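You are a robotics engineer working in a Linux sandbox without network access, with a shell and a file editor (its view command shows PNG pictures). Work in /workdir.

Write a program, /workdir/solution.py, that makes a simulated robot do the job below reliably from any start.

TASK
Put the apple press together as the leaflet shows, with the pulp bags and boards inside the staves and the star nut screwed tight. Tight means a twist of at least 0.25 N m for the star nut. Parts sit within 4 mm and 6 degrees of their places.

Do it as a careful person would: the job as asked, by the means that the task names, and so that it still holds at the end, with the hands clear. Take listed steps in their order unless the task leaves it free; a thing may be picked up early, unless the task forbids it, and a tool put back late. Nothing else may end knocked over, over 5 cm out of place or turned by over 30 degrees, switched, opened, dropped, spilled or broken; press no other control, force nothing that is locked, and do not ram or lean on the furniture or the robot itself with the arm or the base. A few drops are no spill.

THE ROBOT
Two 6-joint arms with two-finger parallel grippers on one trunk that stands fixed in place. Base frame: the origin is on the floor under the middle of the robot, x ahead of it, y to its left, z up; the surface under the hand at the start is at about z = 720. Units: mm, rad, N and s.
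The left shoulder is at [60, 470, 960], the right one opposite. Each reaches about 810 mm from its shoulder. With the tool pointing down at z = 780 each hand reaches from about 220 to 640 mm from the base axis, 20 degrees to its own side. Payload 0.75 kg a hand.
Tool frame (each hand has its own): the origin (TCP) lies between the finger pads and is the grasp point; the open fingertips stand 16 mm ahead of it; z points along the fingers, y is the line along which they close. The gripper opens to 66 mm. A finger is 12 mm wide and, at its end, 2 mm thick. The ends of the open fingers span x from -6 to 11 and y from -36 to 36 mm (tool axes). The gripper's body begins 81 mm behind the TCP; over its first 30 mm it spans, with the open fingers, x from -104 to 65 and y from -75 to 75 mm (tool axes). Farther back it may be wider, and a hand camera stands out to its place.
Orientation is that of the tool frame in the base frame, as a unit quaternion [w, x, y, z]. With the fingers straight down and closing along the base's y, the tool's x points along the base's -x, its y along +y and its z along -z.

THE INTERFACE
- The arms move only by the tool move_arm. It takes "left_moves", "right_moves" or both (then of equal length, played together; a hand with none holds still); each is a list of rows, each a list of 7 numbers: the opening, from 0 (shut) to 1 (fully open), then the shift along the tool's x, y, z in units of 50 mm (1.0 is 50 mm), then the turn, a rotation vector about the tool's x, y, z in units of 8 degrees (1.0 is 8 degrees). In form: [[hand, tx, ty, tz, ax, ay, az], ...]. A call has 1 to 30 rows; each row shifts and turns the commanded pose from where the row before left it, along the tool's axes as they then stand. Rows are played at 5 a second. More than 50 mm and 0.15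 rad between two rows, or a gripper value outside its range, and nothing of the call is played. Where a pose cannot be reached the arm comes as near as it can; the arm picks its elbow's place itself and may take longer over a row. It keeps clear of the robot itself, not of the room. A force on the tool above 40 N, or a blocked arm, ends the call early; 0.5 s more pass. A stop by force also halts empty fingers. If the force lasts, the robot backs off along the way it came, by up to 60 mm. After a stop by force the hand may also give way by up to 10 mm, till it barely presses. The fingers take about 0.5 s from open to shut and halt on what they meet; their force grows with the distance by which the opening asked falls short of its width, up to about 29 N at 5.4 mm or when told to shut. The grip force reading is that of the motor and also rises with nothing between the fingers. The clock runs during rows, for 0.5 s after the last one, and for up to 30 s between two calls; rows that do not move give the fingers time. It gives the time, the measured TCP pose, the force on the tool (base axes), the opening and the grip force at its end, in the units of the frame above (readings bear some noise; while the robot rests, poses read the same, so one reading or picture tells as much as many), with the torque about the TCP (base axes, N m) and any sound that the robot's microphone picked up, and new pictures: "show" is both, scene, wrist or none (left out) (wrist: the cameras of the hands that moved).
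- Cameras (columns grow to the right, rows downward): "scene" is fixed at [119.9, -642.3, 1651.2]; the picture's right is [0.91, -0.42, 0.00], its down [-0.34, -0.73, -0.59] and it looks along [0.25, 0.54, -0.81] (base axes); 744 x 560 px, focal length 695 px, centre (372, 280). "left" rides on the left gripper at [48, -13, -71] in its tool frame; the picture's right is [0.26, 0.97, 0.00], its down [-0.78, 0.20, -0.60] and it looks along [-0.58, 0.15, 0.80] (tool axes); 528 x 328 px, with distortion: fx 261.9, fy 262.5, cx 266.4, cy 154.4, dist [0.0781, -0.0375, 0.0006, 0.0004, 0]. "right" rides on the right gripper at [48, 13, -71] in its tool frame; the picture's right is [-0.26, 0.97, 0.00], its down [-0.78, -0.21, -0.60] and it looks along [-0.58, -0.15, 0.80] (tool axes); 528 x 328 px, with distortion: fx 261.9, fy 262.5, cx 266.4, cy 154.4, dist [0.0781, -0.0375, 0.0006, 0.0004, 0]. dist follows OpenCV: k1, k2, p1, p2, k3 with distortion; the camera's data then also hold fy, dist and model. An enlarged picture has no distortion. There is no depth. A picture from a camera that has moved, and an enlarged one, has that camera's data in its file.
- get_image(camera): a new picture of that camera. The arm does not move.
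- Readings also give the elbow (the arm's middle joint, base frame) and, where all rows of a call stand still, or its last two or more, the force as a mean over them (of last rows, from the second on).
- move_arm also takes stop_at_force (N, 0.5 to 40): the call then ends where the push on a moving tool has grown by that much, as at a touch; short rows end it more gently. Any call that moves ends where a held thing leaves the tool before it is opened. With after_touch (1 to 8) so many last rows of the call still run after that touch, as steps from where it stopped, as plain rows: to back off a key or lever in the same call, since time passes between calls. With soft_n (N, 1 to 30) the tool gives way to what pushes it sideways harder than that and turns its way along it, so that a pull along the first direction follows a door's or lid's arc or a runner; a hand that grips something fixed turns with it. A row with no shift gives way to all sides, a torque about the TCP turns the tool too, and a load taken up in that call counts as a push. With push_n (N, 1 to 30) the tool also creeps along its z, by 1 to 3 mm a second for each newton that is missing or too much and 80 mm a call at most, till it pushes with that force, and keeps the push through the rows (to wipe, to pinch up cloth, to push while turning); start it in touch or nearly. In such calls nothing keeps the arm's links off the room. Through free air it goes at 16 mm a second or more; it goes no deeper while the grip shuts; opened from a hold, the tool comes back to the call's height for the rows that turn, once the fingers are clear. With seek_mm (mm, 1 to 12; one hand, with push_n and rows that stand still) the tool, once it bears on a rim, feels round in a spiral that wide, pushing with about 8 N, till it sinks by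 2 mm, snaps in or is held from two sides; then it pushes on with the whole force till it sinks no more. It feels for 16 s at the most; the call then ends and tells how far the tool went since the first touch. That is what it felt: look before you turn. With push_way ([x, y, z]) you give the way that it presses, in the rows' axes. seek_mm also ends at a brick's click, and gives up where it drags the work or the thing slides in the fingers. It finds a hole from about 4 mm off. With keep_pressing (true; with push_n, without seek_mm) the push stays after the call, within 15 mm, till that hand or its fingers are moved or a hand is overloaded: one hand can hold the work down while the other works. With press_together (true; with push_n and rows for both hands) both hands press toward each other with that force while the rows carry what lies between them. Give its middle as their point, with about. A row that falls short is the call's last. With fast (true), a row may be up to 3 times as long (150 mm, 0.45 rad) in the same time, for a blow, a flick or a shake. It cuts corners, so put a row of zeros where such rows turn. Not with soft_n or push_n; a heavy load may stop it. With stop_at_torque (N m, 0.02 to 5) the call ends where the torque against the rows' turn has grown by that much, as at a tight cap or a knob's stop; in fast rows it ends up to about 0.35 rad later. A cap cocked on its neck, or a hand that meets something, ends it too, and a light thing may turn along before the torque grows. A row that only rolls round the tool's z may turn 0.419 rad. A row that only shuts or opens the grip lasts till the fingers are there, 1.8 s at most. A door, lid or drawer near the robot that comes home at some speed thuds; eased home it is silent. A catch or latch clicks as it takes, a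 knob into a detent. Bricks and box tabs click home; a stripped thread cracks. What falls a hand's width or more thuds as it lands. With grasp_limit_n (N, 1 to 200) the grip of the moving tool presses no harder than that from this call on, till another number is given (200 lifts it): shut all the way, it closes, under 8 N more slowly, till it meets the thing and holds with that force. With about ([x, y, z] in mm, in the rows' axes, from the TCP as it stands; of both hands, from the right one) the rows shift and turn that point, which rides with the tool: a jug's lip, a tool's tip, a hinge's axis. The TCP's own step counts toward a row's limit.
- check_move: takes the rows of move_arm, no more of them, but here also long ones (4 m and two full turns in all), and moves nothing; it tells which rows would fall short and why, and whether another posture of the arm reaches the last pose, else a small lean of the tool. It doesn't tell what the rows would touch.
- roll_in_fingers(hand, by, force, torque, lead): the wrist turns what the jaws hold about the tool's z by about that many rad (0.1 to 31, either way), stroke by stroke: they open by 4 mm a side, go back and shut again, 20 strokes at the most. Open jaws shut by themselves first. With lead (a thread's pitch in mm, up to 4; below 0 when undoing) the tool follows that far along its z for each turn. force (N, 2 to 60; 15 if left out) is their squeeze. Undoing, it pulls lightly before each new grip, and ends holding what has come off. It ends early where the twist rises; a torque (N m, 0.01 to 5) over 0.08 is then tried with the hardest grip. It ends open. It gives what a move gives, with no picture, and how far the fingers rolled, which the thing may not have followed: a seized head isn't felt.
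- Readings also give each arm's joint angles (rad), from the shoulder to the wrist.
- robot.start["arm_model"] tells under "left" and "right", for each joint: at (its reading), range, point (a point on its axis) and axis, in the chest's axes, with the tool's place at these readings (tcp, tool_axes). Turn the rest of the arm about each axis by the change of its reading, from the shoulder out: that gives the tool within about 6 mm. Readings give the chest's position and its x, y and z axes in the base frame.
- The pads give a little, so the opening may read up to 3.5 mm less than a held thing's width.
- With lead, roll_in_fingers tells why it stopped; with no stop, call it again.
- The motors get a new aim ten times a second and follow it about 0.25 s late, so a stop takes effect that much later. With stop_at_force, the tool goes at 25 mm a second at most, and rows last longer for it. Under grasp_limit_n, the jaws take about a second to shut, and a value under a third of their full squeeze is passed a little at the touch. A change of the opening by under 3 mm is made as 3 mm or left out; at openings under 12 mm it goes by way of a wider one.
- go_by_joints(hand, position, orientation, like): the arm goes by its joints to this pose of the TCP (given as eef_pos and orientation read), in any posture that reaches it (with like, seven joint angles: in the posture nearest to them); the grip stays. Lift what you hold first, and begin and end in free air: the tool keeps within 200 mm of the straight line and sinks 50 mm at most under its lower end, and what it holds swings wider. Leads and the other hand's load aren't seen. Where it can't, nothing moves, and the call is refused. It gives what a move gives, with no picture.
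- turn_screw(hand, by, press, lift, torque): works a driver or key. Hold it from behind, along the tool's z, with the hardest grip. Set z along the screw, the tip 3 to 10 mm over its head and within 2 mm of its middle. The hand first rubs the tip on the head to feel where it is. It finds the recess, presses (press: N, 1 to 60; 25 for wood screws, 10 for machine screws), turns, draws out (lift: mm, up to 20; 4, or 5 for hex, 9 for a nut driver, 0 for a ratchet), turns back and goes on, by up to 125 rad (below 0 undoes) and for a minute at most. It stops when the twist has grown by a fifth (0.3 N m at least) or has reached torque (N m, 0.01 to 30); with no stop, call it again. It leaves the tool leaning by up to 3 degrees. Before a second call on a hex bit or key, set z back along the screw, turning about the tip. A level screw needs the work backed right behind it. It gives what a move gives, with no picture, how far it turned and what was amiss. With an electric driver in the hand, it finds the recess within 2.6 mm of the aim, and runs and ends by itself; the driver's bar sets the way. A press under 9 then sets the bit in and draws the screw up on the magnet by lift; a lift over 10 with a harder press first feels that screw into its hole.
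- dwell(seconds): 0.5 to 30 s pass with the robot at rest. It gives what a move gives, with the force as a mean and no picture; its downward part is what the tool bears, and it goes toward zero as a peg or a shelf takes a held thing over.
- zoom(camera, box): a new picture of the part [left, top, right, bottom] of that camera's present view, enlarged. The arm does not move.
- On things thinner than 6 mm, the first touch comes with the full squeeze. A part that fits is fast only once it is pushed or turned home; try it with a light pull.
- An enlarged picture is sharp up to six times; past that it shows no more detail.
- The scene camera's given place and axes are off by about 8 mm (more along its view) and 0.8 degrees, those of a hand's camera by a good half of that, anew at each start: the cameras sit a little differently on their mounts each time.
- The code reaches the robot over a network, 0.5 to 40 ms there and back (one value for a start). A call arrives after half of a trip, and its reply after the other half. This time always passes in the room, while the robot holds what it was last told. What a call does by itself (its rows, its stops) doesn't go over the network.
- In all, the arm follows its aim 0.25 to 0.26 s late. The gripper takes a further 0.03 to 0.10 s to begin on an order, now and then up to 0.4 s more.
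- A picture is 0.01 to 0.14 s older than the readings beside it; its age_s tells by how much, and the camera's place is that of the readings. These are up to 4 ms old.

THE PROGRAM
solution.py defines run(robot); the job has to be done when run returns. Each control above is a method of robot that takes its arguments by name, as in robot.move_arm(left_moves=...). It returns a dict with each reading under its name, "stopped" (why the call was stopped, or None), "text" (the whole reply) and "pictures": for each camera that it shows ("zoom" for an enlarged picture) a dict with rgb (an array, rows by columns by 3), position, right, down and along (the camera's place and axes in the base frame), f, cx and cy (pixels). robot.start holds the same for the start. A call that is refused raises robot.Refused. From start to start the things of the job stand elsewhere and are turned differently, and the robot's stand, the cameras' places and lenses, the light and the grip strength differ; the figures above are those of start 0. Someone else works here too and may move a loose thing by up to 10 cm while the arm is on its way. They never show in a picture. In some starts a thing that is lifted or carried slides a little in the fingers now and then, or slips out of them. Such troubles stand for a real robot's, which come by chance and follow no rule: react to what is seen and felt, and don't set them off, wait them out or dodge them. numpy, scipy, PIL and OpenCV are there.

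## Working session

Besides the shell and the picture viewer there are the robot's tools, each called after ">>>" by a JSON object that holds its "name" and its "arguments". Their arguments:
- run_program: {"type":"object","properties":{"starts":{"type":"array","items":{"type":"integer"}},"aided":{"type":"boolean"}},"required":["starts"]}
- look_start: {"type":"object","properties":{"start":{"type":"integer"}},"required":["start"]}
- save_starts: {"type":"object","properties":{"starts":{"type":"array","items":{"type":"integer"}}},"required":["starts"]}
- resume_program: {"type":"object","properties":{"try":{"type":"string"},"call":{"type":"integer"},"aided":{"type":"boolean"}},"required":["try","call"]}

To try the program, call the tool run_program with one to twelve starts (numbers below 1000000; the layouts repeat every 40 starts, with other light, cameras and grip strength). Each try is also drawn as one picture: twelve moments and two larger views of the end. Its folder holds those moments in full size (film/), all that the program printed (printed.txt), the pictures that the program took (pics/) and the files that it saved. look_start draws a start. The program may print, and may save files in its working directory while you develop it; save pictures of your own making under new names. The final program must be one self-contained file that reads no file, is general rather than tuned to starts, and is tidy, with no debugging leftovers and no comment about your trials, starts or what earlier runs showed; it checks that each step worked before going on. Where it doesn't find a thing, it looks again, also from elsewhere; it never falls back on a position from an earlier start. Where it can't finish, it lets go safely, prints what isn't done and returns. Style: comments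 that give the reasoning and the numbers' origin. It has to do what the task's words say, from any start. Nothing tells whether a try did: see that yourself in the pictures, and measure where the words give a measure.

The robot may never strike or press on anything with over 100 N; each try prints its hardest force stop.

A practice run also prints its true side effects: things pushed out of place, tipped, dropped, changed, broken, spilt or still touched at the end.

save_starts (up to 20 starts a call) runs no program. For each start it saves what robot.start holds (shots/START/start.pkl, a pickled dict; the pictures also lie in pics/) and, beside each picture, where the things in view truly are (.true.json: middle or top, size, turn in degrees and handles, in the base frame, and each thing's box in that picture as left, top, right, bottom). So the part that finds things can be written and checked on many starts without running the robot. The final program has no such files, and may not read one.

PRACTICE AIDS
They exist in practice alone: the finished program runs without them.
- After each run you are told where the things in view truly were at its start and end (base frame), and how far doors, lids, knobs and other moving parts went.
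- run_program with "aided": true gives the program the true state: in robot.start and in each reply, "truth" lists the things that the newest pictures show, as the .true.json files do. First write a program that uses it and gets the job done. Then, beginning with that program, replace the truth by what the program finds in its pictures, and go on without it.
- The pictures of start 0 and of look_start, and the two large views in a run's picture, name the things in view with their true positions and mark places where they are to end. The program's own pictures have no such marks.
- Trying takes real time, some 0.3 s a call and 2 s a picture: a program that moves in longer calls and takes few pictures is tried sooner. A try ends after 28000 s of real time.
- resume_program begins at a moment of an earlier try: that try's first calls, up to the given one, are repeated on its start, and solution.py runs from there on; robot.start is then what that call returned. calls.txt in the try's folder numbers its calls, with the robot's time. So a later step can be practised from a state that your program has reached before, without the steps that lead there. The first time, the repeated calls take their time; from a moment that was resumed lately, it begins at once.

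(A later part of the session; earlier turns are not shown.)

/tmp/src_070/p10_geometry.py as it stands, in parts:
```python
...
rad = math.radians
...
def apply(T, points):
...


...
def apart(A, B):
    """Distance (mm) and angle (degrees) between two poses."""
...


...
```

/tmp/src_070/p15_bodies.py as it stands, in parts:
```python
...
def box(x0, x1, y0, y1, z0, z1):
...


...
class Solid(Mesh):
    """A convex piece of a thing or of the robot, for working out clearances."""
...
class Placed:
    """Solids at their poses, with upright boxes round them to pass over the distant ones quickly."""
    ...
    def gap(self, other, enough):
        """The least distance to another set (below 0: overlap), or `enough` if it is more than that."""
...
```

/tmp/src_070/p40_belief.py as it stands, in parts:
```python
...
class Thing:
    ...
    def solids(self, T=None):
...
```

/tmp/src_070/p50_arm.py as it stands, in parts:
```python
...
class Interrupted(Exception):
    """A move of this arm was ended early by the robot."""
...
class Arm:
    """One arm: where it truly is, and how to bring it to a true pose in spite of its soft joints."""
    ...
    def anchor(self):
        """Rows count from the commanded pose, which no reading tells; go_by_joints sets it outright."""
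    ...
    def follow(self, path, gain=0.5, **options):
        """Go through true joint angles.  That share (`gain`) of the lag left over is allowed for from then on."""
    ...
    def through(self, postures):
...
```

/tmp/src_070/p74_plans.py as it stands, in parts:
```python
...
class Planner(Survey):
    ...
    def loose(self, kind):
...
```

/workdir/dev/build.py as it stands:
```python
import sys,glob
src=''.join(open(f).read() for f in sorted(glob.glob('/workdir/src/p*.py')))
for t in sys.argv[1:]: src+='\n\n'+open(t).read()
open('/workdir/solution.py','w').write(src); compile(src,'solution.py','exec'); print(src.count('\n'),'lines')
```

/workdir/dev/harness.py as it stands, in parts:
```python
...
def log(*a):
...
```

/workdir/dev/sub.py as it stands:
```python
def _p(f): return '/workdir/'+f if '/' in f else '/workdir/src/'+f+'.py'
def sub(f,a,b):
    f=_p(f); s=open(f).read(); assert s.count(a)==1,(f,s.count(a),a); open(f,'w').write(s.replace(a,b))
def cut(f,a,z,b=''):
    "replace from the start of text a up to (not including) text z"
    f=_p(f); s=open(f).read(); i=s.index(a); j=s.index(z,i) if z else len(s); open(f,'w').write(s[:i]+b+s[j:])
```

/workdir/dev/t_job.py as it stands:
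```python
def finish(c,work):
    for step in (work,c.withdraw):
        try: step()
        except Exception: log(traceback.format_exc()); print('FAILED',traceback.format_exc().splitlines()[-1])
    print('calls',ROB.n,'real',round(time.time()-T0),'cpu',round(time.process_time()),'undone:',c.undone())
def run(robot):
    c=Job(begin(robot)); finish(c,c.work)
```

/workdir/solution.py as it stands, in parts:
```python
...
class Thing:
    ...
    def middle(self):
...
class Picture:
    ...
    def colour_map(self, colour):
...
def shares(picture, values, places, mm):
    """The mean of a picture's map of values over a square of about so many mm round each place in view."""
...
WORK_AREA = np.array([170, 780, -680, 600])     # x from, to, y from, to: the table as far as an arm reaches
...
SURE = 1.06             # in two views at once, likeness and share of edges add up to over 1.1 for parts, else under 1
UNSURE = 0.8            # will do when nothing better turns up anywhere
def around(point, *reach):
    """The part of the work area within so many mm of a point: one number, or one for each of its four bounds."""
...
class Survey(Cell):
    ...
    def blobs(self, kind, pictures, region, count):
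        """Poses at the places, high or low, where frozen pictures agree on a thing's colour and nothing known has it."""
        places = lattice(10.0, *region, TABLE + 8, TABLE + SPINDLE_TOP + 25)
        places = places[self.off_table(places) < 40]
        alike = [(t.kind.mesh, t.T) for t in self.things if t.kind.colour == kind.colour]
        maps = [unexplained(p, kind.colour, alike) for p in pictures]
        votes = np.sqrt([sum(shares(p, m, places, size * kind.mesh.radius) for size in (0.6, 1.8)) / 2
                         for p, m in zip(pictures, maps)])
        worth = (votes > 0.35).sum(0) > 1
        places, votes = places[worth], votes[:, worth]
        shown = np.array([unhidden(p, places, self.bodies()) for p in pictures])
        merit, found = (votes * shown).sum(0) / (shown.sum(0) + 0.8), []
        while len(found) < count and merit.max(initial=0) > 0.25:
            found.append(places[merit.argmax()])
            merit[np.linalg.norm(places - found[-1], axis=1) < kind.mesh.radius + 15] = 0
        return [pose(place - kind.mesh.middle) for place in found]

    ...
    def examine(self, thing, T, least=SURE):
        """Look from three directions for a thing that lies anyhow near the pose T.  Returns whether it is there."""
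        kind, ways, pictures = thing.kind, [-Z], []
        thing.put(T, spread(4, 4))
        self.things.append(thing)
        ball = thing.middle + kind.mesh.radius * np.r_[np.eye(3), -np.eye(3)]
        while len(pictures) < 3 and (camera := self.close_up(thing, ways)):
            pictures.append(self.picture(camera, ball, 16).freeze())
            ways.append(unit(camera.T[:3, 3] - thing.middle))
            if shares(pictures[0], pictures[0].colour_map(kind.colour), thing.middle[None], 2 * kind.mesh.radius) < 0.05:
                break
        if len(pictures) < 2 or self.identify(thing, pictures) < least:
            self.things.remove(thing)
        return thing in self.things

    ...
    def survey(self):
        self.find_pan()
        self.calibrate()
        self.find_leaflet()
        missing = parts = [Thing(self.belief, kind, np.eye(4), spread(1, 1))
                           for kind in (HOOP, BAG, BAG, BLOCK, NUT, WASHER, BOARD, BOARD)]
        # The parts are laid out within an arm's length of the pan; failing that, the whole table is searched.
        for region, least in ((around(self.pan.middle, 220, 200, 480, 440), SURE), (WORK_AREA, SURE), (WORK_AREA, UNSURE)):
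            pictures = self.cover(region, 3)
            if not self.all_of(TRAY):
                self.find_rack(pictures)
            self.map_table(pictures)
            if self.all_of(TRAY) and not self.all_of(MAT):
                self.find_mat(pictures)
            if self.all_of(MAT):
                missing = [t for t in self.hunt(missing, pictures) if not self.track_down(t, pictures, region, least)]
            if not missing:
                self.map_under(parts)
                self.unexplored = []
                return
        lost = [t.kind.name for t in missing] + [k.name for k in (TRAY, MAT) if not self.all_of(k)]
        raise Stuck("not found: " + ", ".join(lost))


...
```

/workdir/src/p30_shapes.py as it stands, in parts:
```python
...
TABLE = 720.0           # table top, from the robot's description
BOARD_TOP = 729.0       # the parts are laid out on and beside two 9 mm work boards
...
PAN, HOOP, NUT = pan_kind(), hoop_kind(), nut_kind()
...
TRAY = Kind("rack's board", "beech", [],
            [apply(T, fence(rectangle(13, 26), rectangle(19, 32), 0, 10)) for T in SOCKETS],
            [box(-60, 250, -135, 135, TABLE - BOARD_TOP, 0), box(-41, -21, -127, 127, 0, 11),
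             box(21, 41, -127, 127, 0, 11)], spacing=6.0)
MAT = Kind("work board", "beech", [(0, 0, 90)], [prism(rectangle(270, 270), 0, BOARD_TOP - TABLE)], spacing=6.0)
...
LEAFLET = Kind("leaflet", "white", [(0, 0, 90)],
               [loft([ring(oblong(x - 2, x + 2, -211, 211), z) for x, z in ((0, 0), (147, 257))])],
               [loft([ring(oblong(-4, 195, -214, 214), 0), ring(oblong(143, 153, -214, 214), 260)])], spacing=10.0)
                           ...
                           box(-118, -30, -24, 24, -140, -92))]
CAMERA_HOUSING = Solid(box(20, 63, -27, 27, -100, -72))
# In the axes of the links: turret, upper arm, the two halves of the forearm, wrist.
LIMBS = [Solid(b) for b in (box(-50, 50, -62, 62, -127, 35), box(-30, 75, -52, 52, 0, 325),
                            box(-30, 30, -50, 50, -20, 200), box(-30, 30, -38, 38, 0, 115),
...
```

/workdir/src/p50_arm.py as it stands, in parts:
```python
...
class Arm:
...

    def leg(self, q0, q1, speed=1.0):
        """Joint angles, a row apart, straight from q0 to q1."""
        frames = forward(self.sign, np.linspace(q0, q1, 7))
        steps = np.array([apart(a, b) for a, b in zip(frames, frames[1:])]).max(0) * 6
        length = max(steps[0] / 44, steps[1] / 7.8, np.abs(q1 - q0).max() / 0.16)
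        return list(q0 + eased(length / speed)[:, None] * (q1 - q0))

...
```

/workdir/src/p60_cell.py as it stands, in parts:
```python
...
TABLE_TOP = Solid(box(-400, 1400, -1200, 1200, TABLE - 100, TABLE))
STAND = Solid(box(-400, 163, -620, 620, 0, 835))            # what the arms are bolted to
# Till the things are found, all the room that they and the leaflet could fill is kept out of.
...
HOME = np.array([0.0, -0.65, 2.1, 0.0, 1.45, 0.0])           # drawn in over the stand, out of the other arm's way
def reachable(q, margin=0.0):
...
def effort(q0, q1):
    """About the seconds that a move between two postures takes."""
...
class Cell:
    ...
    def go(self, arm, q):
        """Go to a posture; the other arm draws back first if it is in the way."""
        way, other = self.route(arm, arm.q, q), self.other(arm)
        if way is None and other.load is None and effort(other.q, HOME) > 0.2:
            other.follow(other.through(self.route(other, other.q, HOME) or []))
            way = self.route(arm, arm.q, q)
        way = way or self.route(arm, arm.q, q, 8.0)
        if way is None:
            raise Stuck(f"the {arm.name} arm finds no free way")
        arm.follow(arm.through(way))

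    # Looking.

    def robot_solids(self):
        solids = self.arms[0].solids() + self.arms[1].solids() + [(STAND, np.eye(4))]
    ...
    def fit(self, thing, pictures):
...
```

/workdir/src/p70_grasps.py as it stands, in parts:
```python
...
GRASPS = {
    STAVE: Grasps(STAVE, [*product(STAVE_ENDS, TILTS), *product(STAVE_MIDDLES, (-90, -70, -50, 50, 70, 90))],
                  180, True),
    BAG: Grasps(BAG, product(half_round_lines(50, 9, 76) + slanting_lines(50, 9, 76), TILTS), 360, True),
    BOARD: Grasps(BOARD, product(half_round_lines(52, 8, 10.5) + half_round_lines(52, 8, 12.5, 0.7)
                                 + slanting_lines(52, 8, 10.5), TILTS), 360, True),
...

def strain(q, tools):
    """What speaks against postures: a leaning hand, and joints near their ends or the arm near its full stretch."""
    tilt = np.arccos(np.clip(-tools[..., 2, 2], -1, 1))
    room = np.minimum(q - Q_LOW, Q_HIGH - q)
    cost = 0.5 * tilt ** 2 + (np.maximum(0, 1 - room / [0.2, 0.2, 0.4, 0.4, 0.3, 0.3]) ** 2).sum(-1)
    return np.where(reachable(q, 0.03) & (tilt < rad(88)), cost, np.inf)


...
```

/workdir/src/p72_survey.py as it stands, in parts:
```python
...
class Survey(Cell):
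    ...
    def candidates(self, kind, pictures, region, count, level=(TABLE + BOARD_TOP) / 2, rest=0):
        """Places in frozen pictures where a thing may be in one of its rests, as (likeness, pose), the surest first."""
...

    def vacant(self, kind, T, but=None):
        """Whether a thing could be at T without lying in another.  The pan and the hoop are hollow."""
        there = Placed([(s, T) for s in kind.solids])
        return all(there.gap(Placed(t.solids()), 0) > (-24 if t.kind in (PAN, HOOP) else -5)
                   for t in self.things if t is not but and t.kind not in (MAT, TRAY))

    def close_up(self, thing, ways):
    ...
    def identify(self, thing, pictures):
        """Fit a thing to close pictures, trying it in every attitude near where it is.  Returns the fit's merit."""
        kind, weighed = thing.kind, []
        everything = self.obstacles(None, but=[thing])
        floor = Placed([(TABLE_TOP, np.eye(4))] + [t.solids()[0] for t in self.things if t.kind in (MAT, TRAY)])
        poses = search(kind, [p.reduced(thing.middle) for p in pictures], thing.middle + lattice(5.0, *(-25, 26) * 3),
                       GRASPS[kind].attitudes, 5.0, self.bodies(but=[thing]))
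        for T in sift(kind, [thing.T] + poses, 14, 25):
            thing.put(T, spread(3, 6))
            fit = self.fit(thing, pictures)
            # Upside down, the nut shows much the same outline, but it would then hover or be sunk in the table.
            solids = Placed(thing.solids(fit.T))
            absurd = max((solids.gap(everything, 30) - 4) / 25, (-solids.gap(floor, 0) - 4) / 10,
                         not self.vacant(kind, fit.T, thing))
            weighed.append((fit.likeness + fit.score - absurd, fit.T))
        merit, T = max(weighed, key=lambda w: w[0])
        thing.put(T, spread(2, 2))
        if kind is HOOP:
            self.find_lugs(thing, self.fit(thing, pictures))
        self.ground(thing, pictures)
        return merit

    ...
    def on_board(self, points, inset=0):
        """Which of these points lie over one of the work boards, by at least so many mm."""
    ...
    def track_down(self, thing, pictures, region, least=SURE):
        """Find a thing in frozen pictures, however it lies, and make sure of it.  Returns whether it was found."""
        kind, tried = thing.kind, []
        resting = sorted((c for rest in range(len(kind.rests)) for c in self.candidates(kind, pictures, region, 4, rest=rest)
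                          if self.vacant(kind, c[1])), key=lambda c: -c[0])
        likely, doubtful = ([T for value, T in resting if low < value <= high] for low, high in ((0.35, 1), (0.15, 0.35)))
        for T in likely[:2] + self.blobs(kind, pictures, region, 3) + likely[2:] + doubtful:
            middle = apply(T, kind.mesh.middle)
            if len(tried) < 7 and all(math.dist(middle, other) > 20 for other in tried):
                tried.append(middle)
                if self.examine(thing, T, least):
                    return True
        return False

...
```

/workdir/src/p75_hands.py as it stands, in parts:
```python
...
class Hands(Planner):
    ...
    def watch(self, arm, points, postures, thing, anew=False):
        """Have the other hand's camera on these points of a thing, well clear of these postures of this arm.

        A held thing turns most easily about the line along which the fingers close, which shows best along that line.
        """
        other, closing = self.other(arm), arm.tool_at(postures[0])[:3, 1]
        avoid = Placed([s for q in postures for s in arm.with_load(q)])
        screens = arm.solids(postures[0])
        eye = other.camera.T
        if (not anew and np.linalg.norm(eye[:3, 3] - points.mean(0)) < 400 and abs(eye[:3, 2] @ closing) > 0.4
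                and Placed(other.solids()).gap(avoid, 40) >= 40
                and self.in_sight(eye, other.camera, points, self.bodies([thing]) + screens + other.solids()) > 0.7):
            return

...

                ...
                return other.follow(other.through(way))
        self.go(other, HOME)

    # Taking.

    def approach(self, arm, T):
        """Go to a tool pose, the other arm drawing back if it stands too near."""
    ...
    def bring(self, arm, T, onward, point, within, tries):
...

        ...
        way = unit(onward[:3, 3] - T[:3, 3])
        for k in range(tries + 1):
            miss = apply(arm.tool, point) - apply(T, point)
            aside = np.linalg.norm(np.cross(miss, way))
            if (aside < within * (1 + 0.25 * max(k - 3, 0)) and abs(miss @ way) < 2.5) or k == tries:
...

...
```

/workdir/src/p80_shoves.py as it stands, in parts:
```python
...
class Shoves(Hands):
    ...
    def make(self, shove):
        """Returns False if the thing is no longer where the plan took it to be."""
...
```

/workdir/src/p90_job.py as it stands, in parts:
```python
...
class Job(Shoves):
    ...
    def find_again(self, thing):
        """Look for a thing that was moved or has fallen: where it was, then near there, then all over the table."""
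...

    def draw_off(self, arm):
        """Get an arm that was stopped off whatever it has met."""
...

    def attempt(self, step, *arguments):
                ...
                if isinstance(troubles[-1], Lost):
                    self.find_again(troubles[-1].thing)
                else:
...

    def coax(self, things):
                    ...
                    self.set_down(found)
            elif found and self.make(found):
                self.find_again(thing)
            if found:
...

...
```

```bash
cd /workdir; cat > /tmp/e.py <<'E'
exec(open('/workdir/dev/sub.py').read())
sub('p60_cell','''STAND = Solid(box(-400, 163, -620, 620, 0, 835))            # what the arms are bolted to''',
'''STAND = Solid(box(-400, 172, -620, 620, 0, 838))            # what the arms are bolted to, and the robot's own margin''')
sub('p60_cell','''        arm.follow(arm.through(way))

    # Looking.''','''        arm.follow(arm.through(way))
        if effort(arm.q, q) > 0.2:      # the robot has kept the arm off itself, and further rows would count from there
            arm.anchor()

    # Looking.''')
sub('p70_grasps','''def strain(q, tools):
    """What speaks against postures: a leaning hand, and joints near their ends or the arm near its full stretch."""
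''','''def near_turret(tools):
    """Whether the hand comes within the 115 mm of a shoulder's axis that the robot keeps it out of (by check_move)."""
    x, y, z = np.moveaxis(tools[..., :3, :3] @ HAND_ENDS.T + tools[..., :3, 3:], -2, 0)
    return ((np.hypot(x - 60, np.abs(y) - 470) < 120) & (z < 945)).any(-1)


def strain(q, tools):
    """What speaks against postures: a leaning hand, and joints near their ends or the arm near its full stretch."""
''')
sub('p70_grasps','''    return np.where(reachable(q, 0.03) & (tilt < rad(88)), cost, np.inf)''','''    return np.where(reachable(q, 0.03) & (tilt < rad(88)) & ~near_turret(tools), cost, np.inf)''')
sub('p30_shapes','''CAMERA_HOUSING = Solid(box(20, 63, -27, 27, -100, -72))
''','''CAMERA_HOUSING = Solid(box(20, 63, -27, 27, -100, -72))
HAND_ENDS = np.array([[0, 35, 16], [0, -35, 16], [0, 75, -80], [0, -75, -80], [-118, 0, -116], [63, 0, -86]])
''')
sub('p50_arm','''    def leg(self, q0, q1, speed=1.0):''','''    def expect(self, T, mm):
        """Friction leaves the tool 7 mm off its place at most.  Much more means that something has kept it back."""
        if apart(self.tool, T)[0] > mm:
            self.anchor()
            raise Interrupted(self, f"the {self.name} hand falls short of its place")

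    def leg(self, q0, q1, speed=1.0):''')
sub('p75_hands','''            self.go(other, HOME)
        self.go(arm, q)

    def bring''','''            self.go(other, HOME)
        self.go(arm, q)
        arm.expect(T, 25)

    def bring''')
sub('p75_hands','''        for k in range(tries + 1):
            miss = apply''','''        for k in range(tries + 1):
            arm.expect(T, 12)
            miss = apply''')
sub('p72_survey','''    def vacant(self, kind, T, but=None):
        """Whether a thing could be at T without lying in another.  The pan and the hoop are hollow."""
        there = Placed([(s, T) for s in kind.solids])
        return all(there.gap(Placed(t.solids()), 0) > (-24 if t.kind in (PAN, HOOP) else -5)
                   for t in self.things if t is not but and t.kind not in (MAT, TRAY))
''','''    def vacant(self, kind, T, but=None, fallen=False):
        """Whether a thing could be at T without lying in another.  The pan, the hoop and the leaflet are hollow.

        What has fallen may have pushed other things aside, so then only those count that it could be mistaken for.
        """
        there = Placed([(s, T) for s in kind.solids])
        return all(there.gap(Placed(t.solids()), 0) > (-24 if t.kind in (PAN, HOOP, LEAFLET) else -5)
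                   for t in self.things if t is not but and t.kind not in (MAT, TRAY)
                   and (t.kind.colour == kind.colour or not fallen))
''')
E
python /tmp/e.py; grep -n "vacant" src/*.py; cat src/p45_pictures.py | sed -n 150,314p; cat src/p65_search.py
```

```text
src/p72_survey.py:203:    def vacant(self, kind, T, but=None, fallen=False):
src/p72_survey.py:285:                         not self.vacant(kind, fit.T, thing))
src/p72_survey.py:354:                places[thing.kind] = [T for T in places[thing.kind] if self.vacant(thing.kind, T)]
src/p72_survey.py:370:                          if self.vacant(kind, c[1])), key=lambda c: -c[0])
src/p90_job.py:27:            places += [T for T in self.all_of(TRAY)[0].T @ SOCKETS if self.vacant(STAVE, T)]
        index, self.outer = mesh.edges_from(inv(C)[:3, 3])
        points = apply(C, mesh.points[index])
        seen = picture.shows(points)
        seen[seen] = ~hidden(points[seen], [(mesh, C)] + [(body, view @ at) for body, at in others])
        index, self.outer = index[seen], self.outer[seen]
        points = apply(C, mesh.rounded(index, self.outer, inv(C)[:3, 3]))
        self.uv = picture.pixels(points)
        self.within = picture.pixels(points - 2.5 * mesh.outward[index] @ C[:3, :3].T)
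        along = (picture.pixels(points + 0.1 * mesh.tangents[index] @ C[:3, :3].T) - self.uv) * 10
        length = np.linalg.norm(along, axis=1) + 1e-9
        self.normals = along[:, ::-1] * [-1, 1] / length[:, None]
        # Points closer than 4 px tell the same.
        self.weights = np.minimum(1, length * mesh.lengths[index] / 4) * np.where(self.outer, 1.0, mesh.relief)
        slope = np.concatenate([np.broadcast_to(np.eye(2), (len(index), 2, 2)),
                                -(points[:, :2] / points[:, 2:])[..., None]], 2)
        slope = slope * (picture.f / points[:, 2])[:, None, None] @ C[:3, :3]
        # Pixels for each of: the mesh's shift and turn in its own axes, and the focal length's error.
        self.motion = np.concatenate([slope, np.cross(mesh.points[index][:, None], slope),
                                      (self.uv - picture.centre)[..., None]], 2)
        self.across = np.einsum("ni,nij->nj", self.normals, self.motion)


FROZEN_DOUBT = spread(1.0, 0.2)     # of a camera that has moved on since


class Fit:
    """A thing's pose fitted to the edges in some pictures.  Nothing is believed until accept()."""

    def __init__(self, thing, pictures, others, seed=0):
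        self.thing, self.pictures, self.others = thing, pictures, others
        self.mesh, self.start, belief = thing.kind.mesh, thing.T, thing.belief
        back = adjoint(inv(self.start))
        n = 7 * len(pictures)
        # Seven quantities for each picture: the thing's error as seen from that camera, and the lens's.
        vague = np.r_[spread(thing.kind.vague, thing.kind.vague / 2), 1e-4]
        self.A, self.noise = np.zeros((n, len(belief.P))), np.diag(np.tile(vague ** 2, len(pictures)))
        for k, picture in enumerate(pictures):
            rows = slice(7 * k, 7 * k + 6)
            self.A[rows] = back @ thing.twist()
            if picture.frozen is None:
                self.A[rows] -= back @ picture.camera.twist()
                self.A[7 * k + 6, picture.camera.block.stop - 1] = 1
            else:
                B = adjoint(inv(self.start) @ picture.T)
                self.noise[rows, rows] += B @ np.diag(FROZEN_DOUBT ** 2) @ B.T
        self.prior = self.A @ belief.P @ self.A.T + self.noise
        self.root = np.linalg.cholesky(self.prior + 1e-12 * np.eye(n))
        self.random = np.random.default_rng(seed)
        self.score = self.amount = self.colour = self.surprise = 0.0
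        self.delta, self.H, self.b = np.zeros(n), np.zeros((n, n)), np.zeros(n)
        self.search()

    def outlines(self, delta):
        """Each picture's outline of the thing, were its errors these."""
        out = []
        for picture, d in zip(self.pictures, delta.reshape(-1, 7)):
            outline = Outline(picture, self.mesh, moved(self.start, d), self.others + picture.robot_solids)
            outline.uv = outline.uv + outline.motion[..., 6] * d[6]
            out.append(outline)
        return out

    def search(self):
        """Try many poses that the belief allows on blurred edges, then refine the few best."""
        outlines = self.outlines(self.delta)
        if sum(o.weights.sum() for o in outlines) < 8:
            return
        swing = max(np.sqrt(np.square(o.across @ self.root[7 * k:7 * k + 7]).sum(1).mean())
                    for k, o in enumerate(outlines) if len(o.uv))
        starts = [np.zeros(len(self.delta))]
        if swing > 1.5:
            starts = self.likely_poses(outlines, swing)
        best = max((self.refine(self.root @ z) for z in starts), key=lambda r: r[0])
        _, self.delta, self.H, self.b, self.score, self.colour, self.amount = best
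        self.surprise = np.linalg.norm(np.linalg.solve(self.root, self.delta))

    def likely_poses(self, outlines, swing):
        blur = 2 if swing < 7 else 4 if swing < 20 else 7
        slopes = np.concatenate([o.across @ self.root[7 * k:7 * k + 7] for k, o in enumerate(outlines)])
        strength, axes = np.linalg.eigh(slopes.T @ slopes / len(slopes))
        strength, axes = np.sqrt(strength[strength > 0.1]), axes[:, strength > 0.1]     # px for one deviation

        def merit(w, blur):
            total = 0
            for k, (picture, o) in enumerate(zip(self.pictures, outlines)):
                some = slice(None, None, len(o.uv) // 160 + 1)
                motion = (o.motion[some] @ self.root[7 * k:7 * k + 7] @ axes).astype(np.float32)
                shifts = np.swapaxes(motion @ w.T.astype(np.float32), 1, 2)
                uv, within = (a[some, None].astype(np.float32) + shifts for a in (o.uv, o.within))
                found = (picture.edges_at(uv, direction_bins(o.normals[some])[:, None], blur)
                         + 0.3 * picture.colour_at(within, self.thing.kind.colour))
                total = total + o.weights[some] @ found * some.step
            return total / sum(o.weights.sum() for o in outlines) - 0.004 * np.square(w).sum(1)

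        def distinct(w, value, count, px):
            kept = []
            for i in np.argsort(-value)[:300]:
                if len(kept) < count and all(np.linalg.norm((w[i] - k) * strength) > px for k in kept):
                    kept.append(w[i])
            return np.array(kept)

        w = self.random.normal(size=(3000, len(strength))) * np.linspace(0, 2.5, 3000)[:, None] ** 0.5
        w = distinct(w, merit(w, blur), 8, 1.5 * blur)
        for step, blur in ((1.0 * blur, blur), (0.6 * blur, blur), (0.6 * blur, min(blur, 4)), (1.5, 2), (0.8, 2)):
            tries = w[:, None] + self.random.normal(size=(len(w), 60, w.shape[1])) * np.minimum(
                step / strength / 1.5, 0.7) * np.linspace(0, 1.5, 60)[:, None]
            value = merit(tries.reshape(-1, w.shape[1]), blur).reshape(len(w), 60)
            w, value = tries[np.arange(len(w)), value.argmax(1)], value.max(1)
        good = value > value.max() - 0.1
        return list(distinct(w[good], value[good], 3, 2.5) @ axes.T)

    def refine(self, delta):
        """Pull the outline onto the nearest edges, with a narrowing sense of what is near."""
        n = len(delta)
        for widths in ((3.0, 2.4, 2.0, 1.6), (1.6, 1.2, 1.0, 0.9, 0.9)):
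            outlines, base = self.outlines(delta), delta
            found = [p.edges_across(o.uv, o.normals, math.ceil(2.5 * widths[0])) if len(o.uv) else None
                     for p, o in zip(self.pictures, outlines)]
            for width in widths:
                H, b, matched = np.zeros((n, n)), np.zeros(n), 0.0
                for k, (o, edges) in enumerate(zip(outlines, found)):
                    if edges is not None:
                        rows = slice(7 * k, 7 * k + 7)
                        miss = edges[0] - (o.across @ (delta - base)[rows])[:, None]
                        chance = edges[1] * np.exp(-0.5 * (miss / (1.3 * width)) ** 2)
                        total = chance.sum(1) + 1e-9
                        weight = o.weights * total / (total + 0.15)
                        matched += weight.sum()
                        # Neighbouring points err alike, so each counts as a fifth.
                        weighted = o.across.T * (0.2 * weight / width ** 2)
                        H[rows, rows] = weighted @ o.across
                        b[rows] = weighted @ ((chance * miss).sum(1) / total + o.across @ delta[rows])
                delta = self.prior @ np.linalg.solve(np.eye(n) + H @ self.prior, b)
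        amount = sum(o.weights.sum() for o in outlines)
        score = matched / max(amount, 8)
        colour = sum(o.weights @ p.colour_at(o.within, self.thing.kind.colour)
                     for p, o in zip(self.pictures, outlines)) / max(amount, 8)
        unlikely = np.square(np.linalg.solve(self.root, delta)).sum()
        return score + 0.4 * colour - 0.003 * unlikely, delta, H, b, score, colour, amount

    @cached_property
    def likeness(self):
        """How surely (0 to 1) this is the thing: it has its colour, and clear edges in every direction.

        Wood grain or a board's rim can stand in for the edges of one direction, so the weaker ones count.
        """
        support, amounts = [0.0], [6.0]
        for p, o in zip(self.pictures, self.outlines(self.delta)):
            bins = direction_bins(o.normals)
            clear = np.minimum(p.edges_at(o.uv, bins, 1) / 0.6, 1)
            for k in range(BINS):
                amounts.append(o.weights[bins == k].sum() + 1e-9)
                support.append(o.weights[bins == k] @ clear[bins == k] / amounts[-1])
        order = np.argsort(support)
        share = np.diff(np.minimum(np.cumsum(np.array(amounts)[order]) / sum(amounts), 0.55), prepend=0) / 0.55
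        return share @ np.array(support)[order] * min(1.0, 0.4 + 1.5 * self.colour) - 0.001 * self.surprise ** 2

    @property
    def T(self):
        """The pose that accept() would lead to."""
        P = self.thing.belief.P
        gain = P[self.thing.block] @ self.A.T @ np.linalg.inv(np.eye(len(self.b)) + self.H @ self.prior)
        return moved(self.start, gain @ self.b)

    def accept(self):
        self.thing.belief.learn(self.A, self.noise, self.H, self.b)


# --------------------------------------------------------------- searching

def unhidden(picture, points, bodies=()):
    """Which points (base axes) a picture shows, not behind the robot or these bodies."""
    view = inv(picture.T)
    seen = apply(view, points)
    shown = picture.shows(seen)
    shown[shown] = ~hidden(seen[shown], [(b, view @ T) for b, T in picture.robot_solids + list(bodies)])
    return shown


def sketch(picture, mesh, T):
    """A few points of a mesh's edges as a picture would show them, relative to the mesh's middle."""
    C = inv(picture.T) @ T
    index, outer = mesh.edges_from(inv(C)[:3, 3])
    points, outward = apply(C, mesh.points[index]), mesh.outward[index] @ C[:3, :3].T
    uv = picture.pixels(points)
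    along = picture.pixels(points + 0.1 * mesh.tangents[index] @ C[:3, :3].T) - uv
    weights = np.cumsum(np.linalg.norm(along, axis=1) * mesh.lengths[index] * np.where(outer, 1.0, 0.5))
    count = int(30 + mesh.radius / 2)
    some = np.searchsorted(weights, (np.arange(count) + 0.5) / count * weights[-1])
    middle = picture.pixels(apply(C, mesh.middle))
    return (uv[some] - middle, direction_bins(along[some, ::-1] * [-1, 1]),
            picture.pixels(points[some] - 3 * outward[some]) - middle,
            picture.pixels((points + 5 * outward)[some[outer[some]]]) - middle)


def lattice(step, *bounds):
    """Points so far apart in a box given as x from, to, y from, to, and z from, to or just one level."""
    levels = np.arange(*bounds[4:], step) if len(bounds) > 5 else bounds[4]
    return np.stack(np.meshgrid(np.arange(*bounds[:2], step), np.arange(*bounds[2:4], step), levels), -1).reshape(-1, 3)


def shares(picture, values, places, mm):
    """The mean of a picture's map of values over a square of about so many mm round each place in view."""
    seen = apply(inv(picture.T), places)
    shown = picture.shows(seen)
    px = int(mm * picture.f / seen[shown, 2].mean()) + 1 if shown.any() else 1
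    return shown * cv2.blur(values, (px, px))[picture.whole(picture.pixels(seen))] * GRAIN


def unexplained(picture, colour, bodies):
    """A picture's map of a colour, without what the robot and these bodies cover."""
    uv = np.moveaxis(np.mgrid[2:picture.size[1]:4, 2:picture.size[0]:4][::-1], 0, -1)
    far = np.dstack([(uv - picture.centre) / picture.f, np.ones(uv.shape[:2])]).reshape(-1, 3) * 2000
    free = ~hidden(far, [(body, inv(picture.T) @ T) for body, T in picture.robot_solids + bodies])
    free = cv2.erode(free.reshape(uv.shape[:2]).astype(np.uint8), None)
    return picture.colour_map(colour) * cv2.resize(free, picture.size.tolist(), interpolation=cv2.INTER_NEAREST)


def search(kind, pictures, places, ways, step, bodies=()):
    """Poses of a thing, best first, with its middle at one of these places (`step` mm apart) and turned one of these ways.

    Wherever the pictures show its colour, its edges are laid over them at every turn.
    """
    mesh, found = kind.mesh, []
    ways = [pose(R=way[:3, :3]) @ shift(*-mesh.middle) for way in ways]
    coloured = np.array([shares(p, p.colour_map(kind.colour), places, 1.6 * mesh.radius) > 0.16 for p in pictures])
    places, coloured = places[coloured.any(0)], coloured[:, coloured.any(0)]
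    shown = np.array([unhidden(p, places, bodies) for p in pictures])
    worth = np.flatnonzero((coloured & shown).sum(0) > 0.6 * shown.sum(0))
    # Within a tile the thing looks the same but for a shift.
    tiles = np.unique((places[worth] - places[worth].min(0, initial=1e4)) // 80, axis=0, return_inverse=True)[1].ravel()
    for tile in np.unique(tiles):
        here = worth[tiles == tile]
        merit, views, centre = np.zeros((len(ways), len(here))), np.full(len(here), 0.6), pose(places[here].mean(0))
        px_per_mm = [p.f / apart(p.T, centre)[0] for p in pictures]
        for v in np.argsort(-shown[:, here].mean(1) * np.minimum(px_per_mm, 1.2))[:5]:
            p, seen = pictures[v], shown[v, here]
            if seen.any():
                blur = min((2, 4, 7), key=lambda b: abs(b - 0.75 * step * px_per_mm[v]))
                at = np.round(p.pixels(apply(inv(p.T), places[here])) * 1.5 / blur) * seen[:, None] * blur / 1.5
                at, back = np.unique(at[:, None].astype(np.float32), axis=0, return_inverse=True)
                views += seen
                for k, way in enumerate(ways):
                    uv, bins, within, without = sketch(p, mesh, centre @ way)
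                    merit[k] += seen * (p.edges_at(at + uv, bins, blur).mean(1)
                                        + 0.4 * p.colour_at(at + within, kind.colour).mean(1)
                                        - 0.15 * p.colour_at(at + without, kind.colour).mean(1))[back.ravel()]
        merit /= views
        best = {(merit[:, i].argmax(), i) for i in np.argsort(-merit.max(0))[:6]}
        best |= {(k, merit[k].argmax()) for k in np.argsort(-merit.max(1))[:100]}
        found += [(merit[k, i], pose(places[here[i]]) @ ways[k]) for k, i in best]
    return [T for _, T in sorted(found, key=lambda f: -f[0])]


def sift(kind, poses, count, degrees=180):
    """The first few poses that differ from each other in their place, or by more than so many degrees."""
    kept, middle = [], shift(*kind.mesh.middle)
    for T in poses:
        if len(kept) < count and all((apart(T @ middle, K @ middle) > np.array([0.3 * kind.mesh.radius, degrees])).any()
                                     for K in kept):
            kept.append(T)
    return kept


def search_level(kind, pictures, region, level, count, rest=0, bodies=()):
    """The likeliest poses of a thing in one of its rests, at about this level in (x from, to, y from, to)."""
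    (rest, period), step = kind.rests[rest], max(4.0, kind.mesh.radius / 25)
    ways = [turn(Z, angle) @ rest for angle in np.linspace(-period, period, math.ceil(
        period * kind.mesh.radius / (1.9 * step)), endpoint=False) / 2]
    places = lattice(step, *region, level + apply(rest, kind.mesh.middle)[2])
    return sift(kind, search(kind, pictures, places, ways, step, bodies), count)
```

```bash
cd /workdir; cat > /tmp/e.py <<'E'
exec(open('/workdir/dev/sub.py').read())
sub('p72_survey','''        floor = Placed([(TABLE_TOP, np.eye(4))] + [t.solids()[0] for t in self.things if t.kind in (MAT, TRAY)])
''','')
sub('p72_survey','''            solids = Placed(thing.solids(fit.T))
            absurd = max((solids.gap(everything, 30) - 4) / 25, (-solids.gap(floor, 0) - 4) / 10,
                         not self.vacant(kind, fit.T, thing))
''','''            hover, corners = Placed(thing.solids(fit.T)).gap(everything, 30), apply(fit.T, kind.mesh.corners)
            sunk = (np.where(self.on_board(corners, 3), BOARD_TOP, TABLE) - corners[:, 2]).max()
            absurd = max((hover - 4) / 25, (sunk - 4) / 10, not self.vacant(kind, fit.T, thing, fallen=True))
''')
sub('p72_survey','''        resting = sorted((c for rest in range(len(kind.rests)) for c in self.candidates(kind, pictures, region, 4, rest=rest)
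                          if self.vacant(kind, c[1])), key=lambda c: -c[0])
        likely, doubtful = ([T for value, T in resting if low < value <= high] for low, high in ((0.35, 1), (0.15, 0.35)))
''','''        resting = [c for k in range(len(kind.rests)) for c in self.candidates(kind, pictures, region, 4, rest=k)]
        resting = sorted((c for c in resting if self.vacant(kind, c[1], fallen=True)), key=lambda c: -c[0])
        likely = [T for value, T in resting if value > 0.35]
        doubtful = [T for value, T in resting if 0.15 < value <= 0.35]
''')
sub('p90_job','''    def draw_off(self, arm):''','''    def recover(self, thing):
        """Find a thing again, and then each loose part that it seems to touch, which it may have pushed aside."""
        self.find_again(thing)
        for other in [t for kind in GRASPS for t in self.loose(kind) if t is not thing and not t.holder]:
            if Placed(other.solids()).gap(Placed(thing.solids()), 2) < 2 and not thing.holder:
                self.find_again(other)

    def draw_off(self, arm):''')
sub('p90_job','''                    self.find_again(troubles[-1].thing)''','''                    self.recover(troubles[-1].thing)''')
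sub('p90_job','''            elif found and self.make(found):
                self.find_again(thing)''','''            elif found and self.make(found):
                self.recover(thing)''')
E
python /tmp/e.py; cat >> dev/h_job.py <<'E'
_ex=Arm.expect
def _logex(s,T,mm):
    d=apart(s.tool,T)[0]
    if d>.55*mm: log('EXPECT',s.name,float(d),'of',mm)
    _ex(s,T,mm)
Arm.expect=_logex
E
python dev/build.py dev/harness.py dev/h_job.py dev/t_job.py; awk 'length>120{print FILENAME": "FNR}' src/*.py; time python dev/m.py 0 2>&1 | tail -15
```

```text
3388 lines
src/p65_search.py: 54
src/p72_survey.py: 187
src/p72_survey.py: 266
src/p72_survey.py: 491
Step done: bag
Step done: board
Step done: stave
Step done: hoop
Step done: block
Step done: washer
Step done: nut
FAILED Stuck: the nut would not come tight
calls 991 real 130 cpu 165 undone: screw the nut tight
real	2m11.583s
user	2m44.449s
sys	0m0.680s
```

```bash
cd /workdir; cat > /tmp/e.py <<'E'
exec(open('/workdir/dev/sub.py').read())
sub('p65_search','''"""Poses of a thing, best first, with its middle at one of these places (`step` mm apart) and turned one of these ways.''','''"""Poses of a thing, best first, with its middle at one of these places (`step` mm apart), in one of these ways.''')
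sub('p72_survey','''"""Poses at the places, high or low, where frozen pictures agree on a thing's colour and nothing known has it."""''','''"""Poses at the places, high or low, where frozen pictures agree on a colour that nothing known explains."""''')
sub('p72_survey','''            if shares(pictures[0], pictures[0].colour_map(kind.colour), thing.middle[None], 2 * kind.mesh.radius) < 0.05:
''','''            colour = pictures[0].colour_map(kind.colour)
            if shares(pictures[0], colour, thing.middle[None], 2 * kind.mesh.radius) < 0.05:
''')
sub('p72_survey','''        for region, least in ((around(self.pan.middle, 220, 200, 480, 440), SURE), (WORK_AREA, SURE), (WORK_AREA, UNSURE)):
''','''        near = around(self.pan.middle, 220, 200, 480, 440)
        for region, least in ((near, SURE), (WORK_AREA, SURE), (WORK_AREA, UNSURE)):
''')
E
python /tmp/e.py; awk 'length>120{print FILENAME": "FNR}' src/*.py; python dev/build.py; cp solution.py /tmp/final_074.py; python dev/build.py dev/harness.py dev/h_job.py dev/t_job.py; python -c "import ast;ast.parse(open('solution.py').read())"; cat dev/t_job.py
```

```text
3224 lines
3390 lines
def finish(c,work):
    for step in (work,c.withdraw):
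        try: step()
        except Exception: log(traceback.format_exc()); print('FAILED',traceback.format_exc().splitlines()[-1])
    print('calls',ROB.n,'real',round(time.time()-T0),'cpu',round(time.process_time()),'undone:',c.undone())
def run(robot):
    c=Job(begin(robot)); finish(c,c.work)
```

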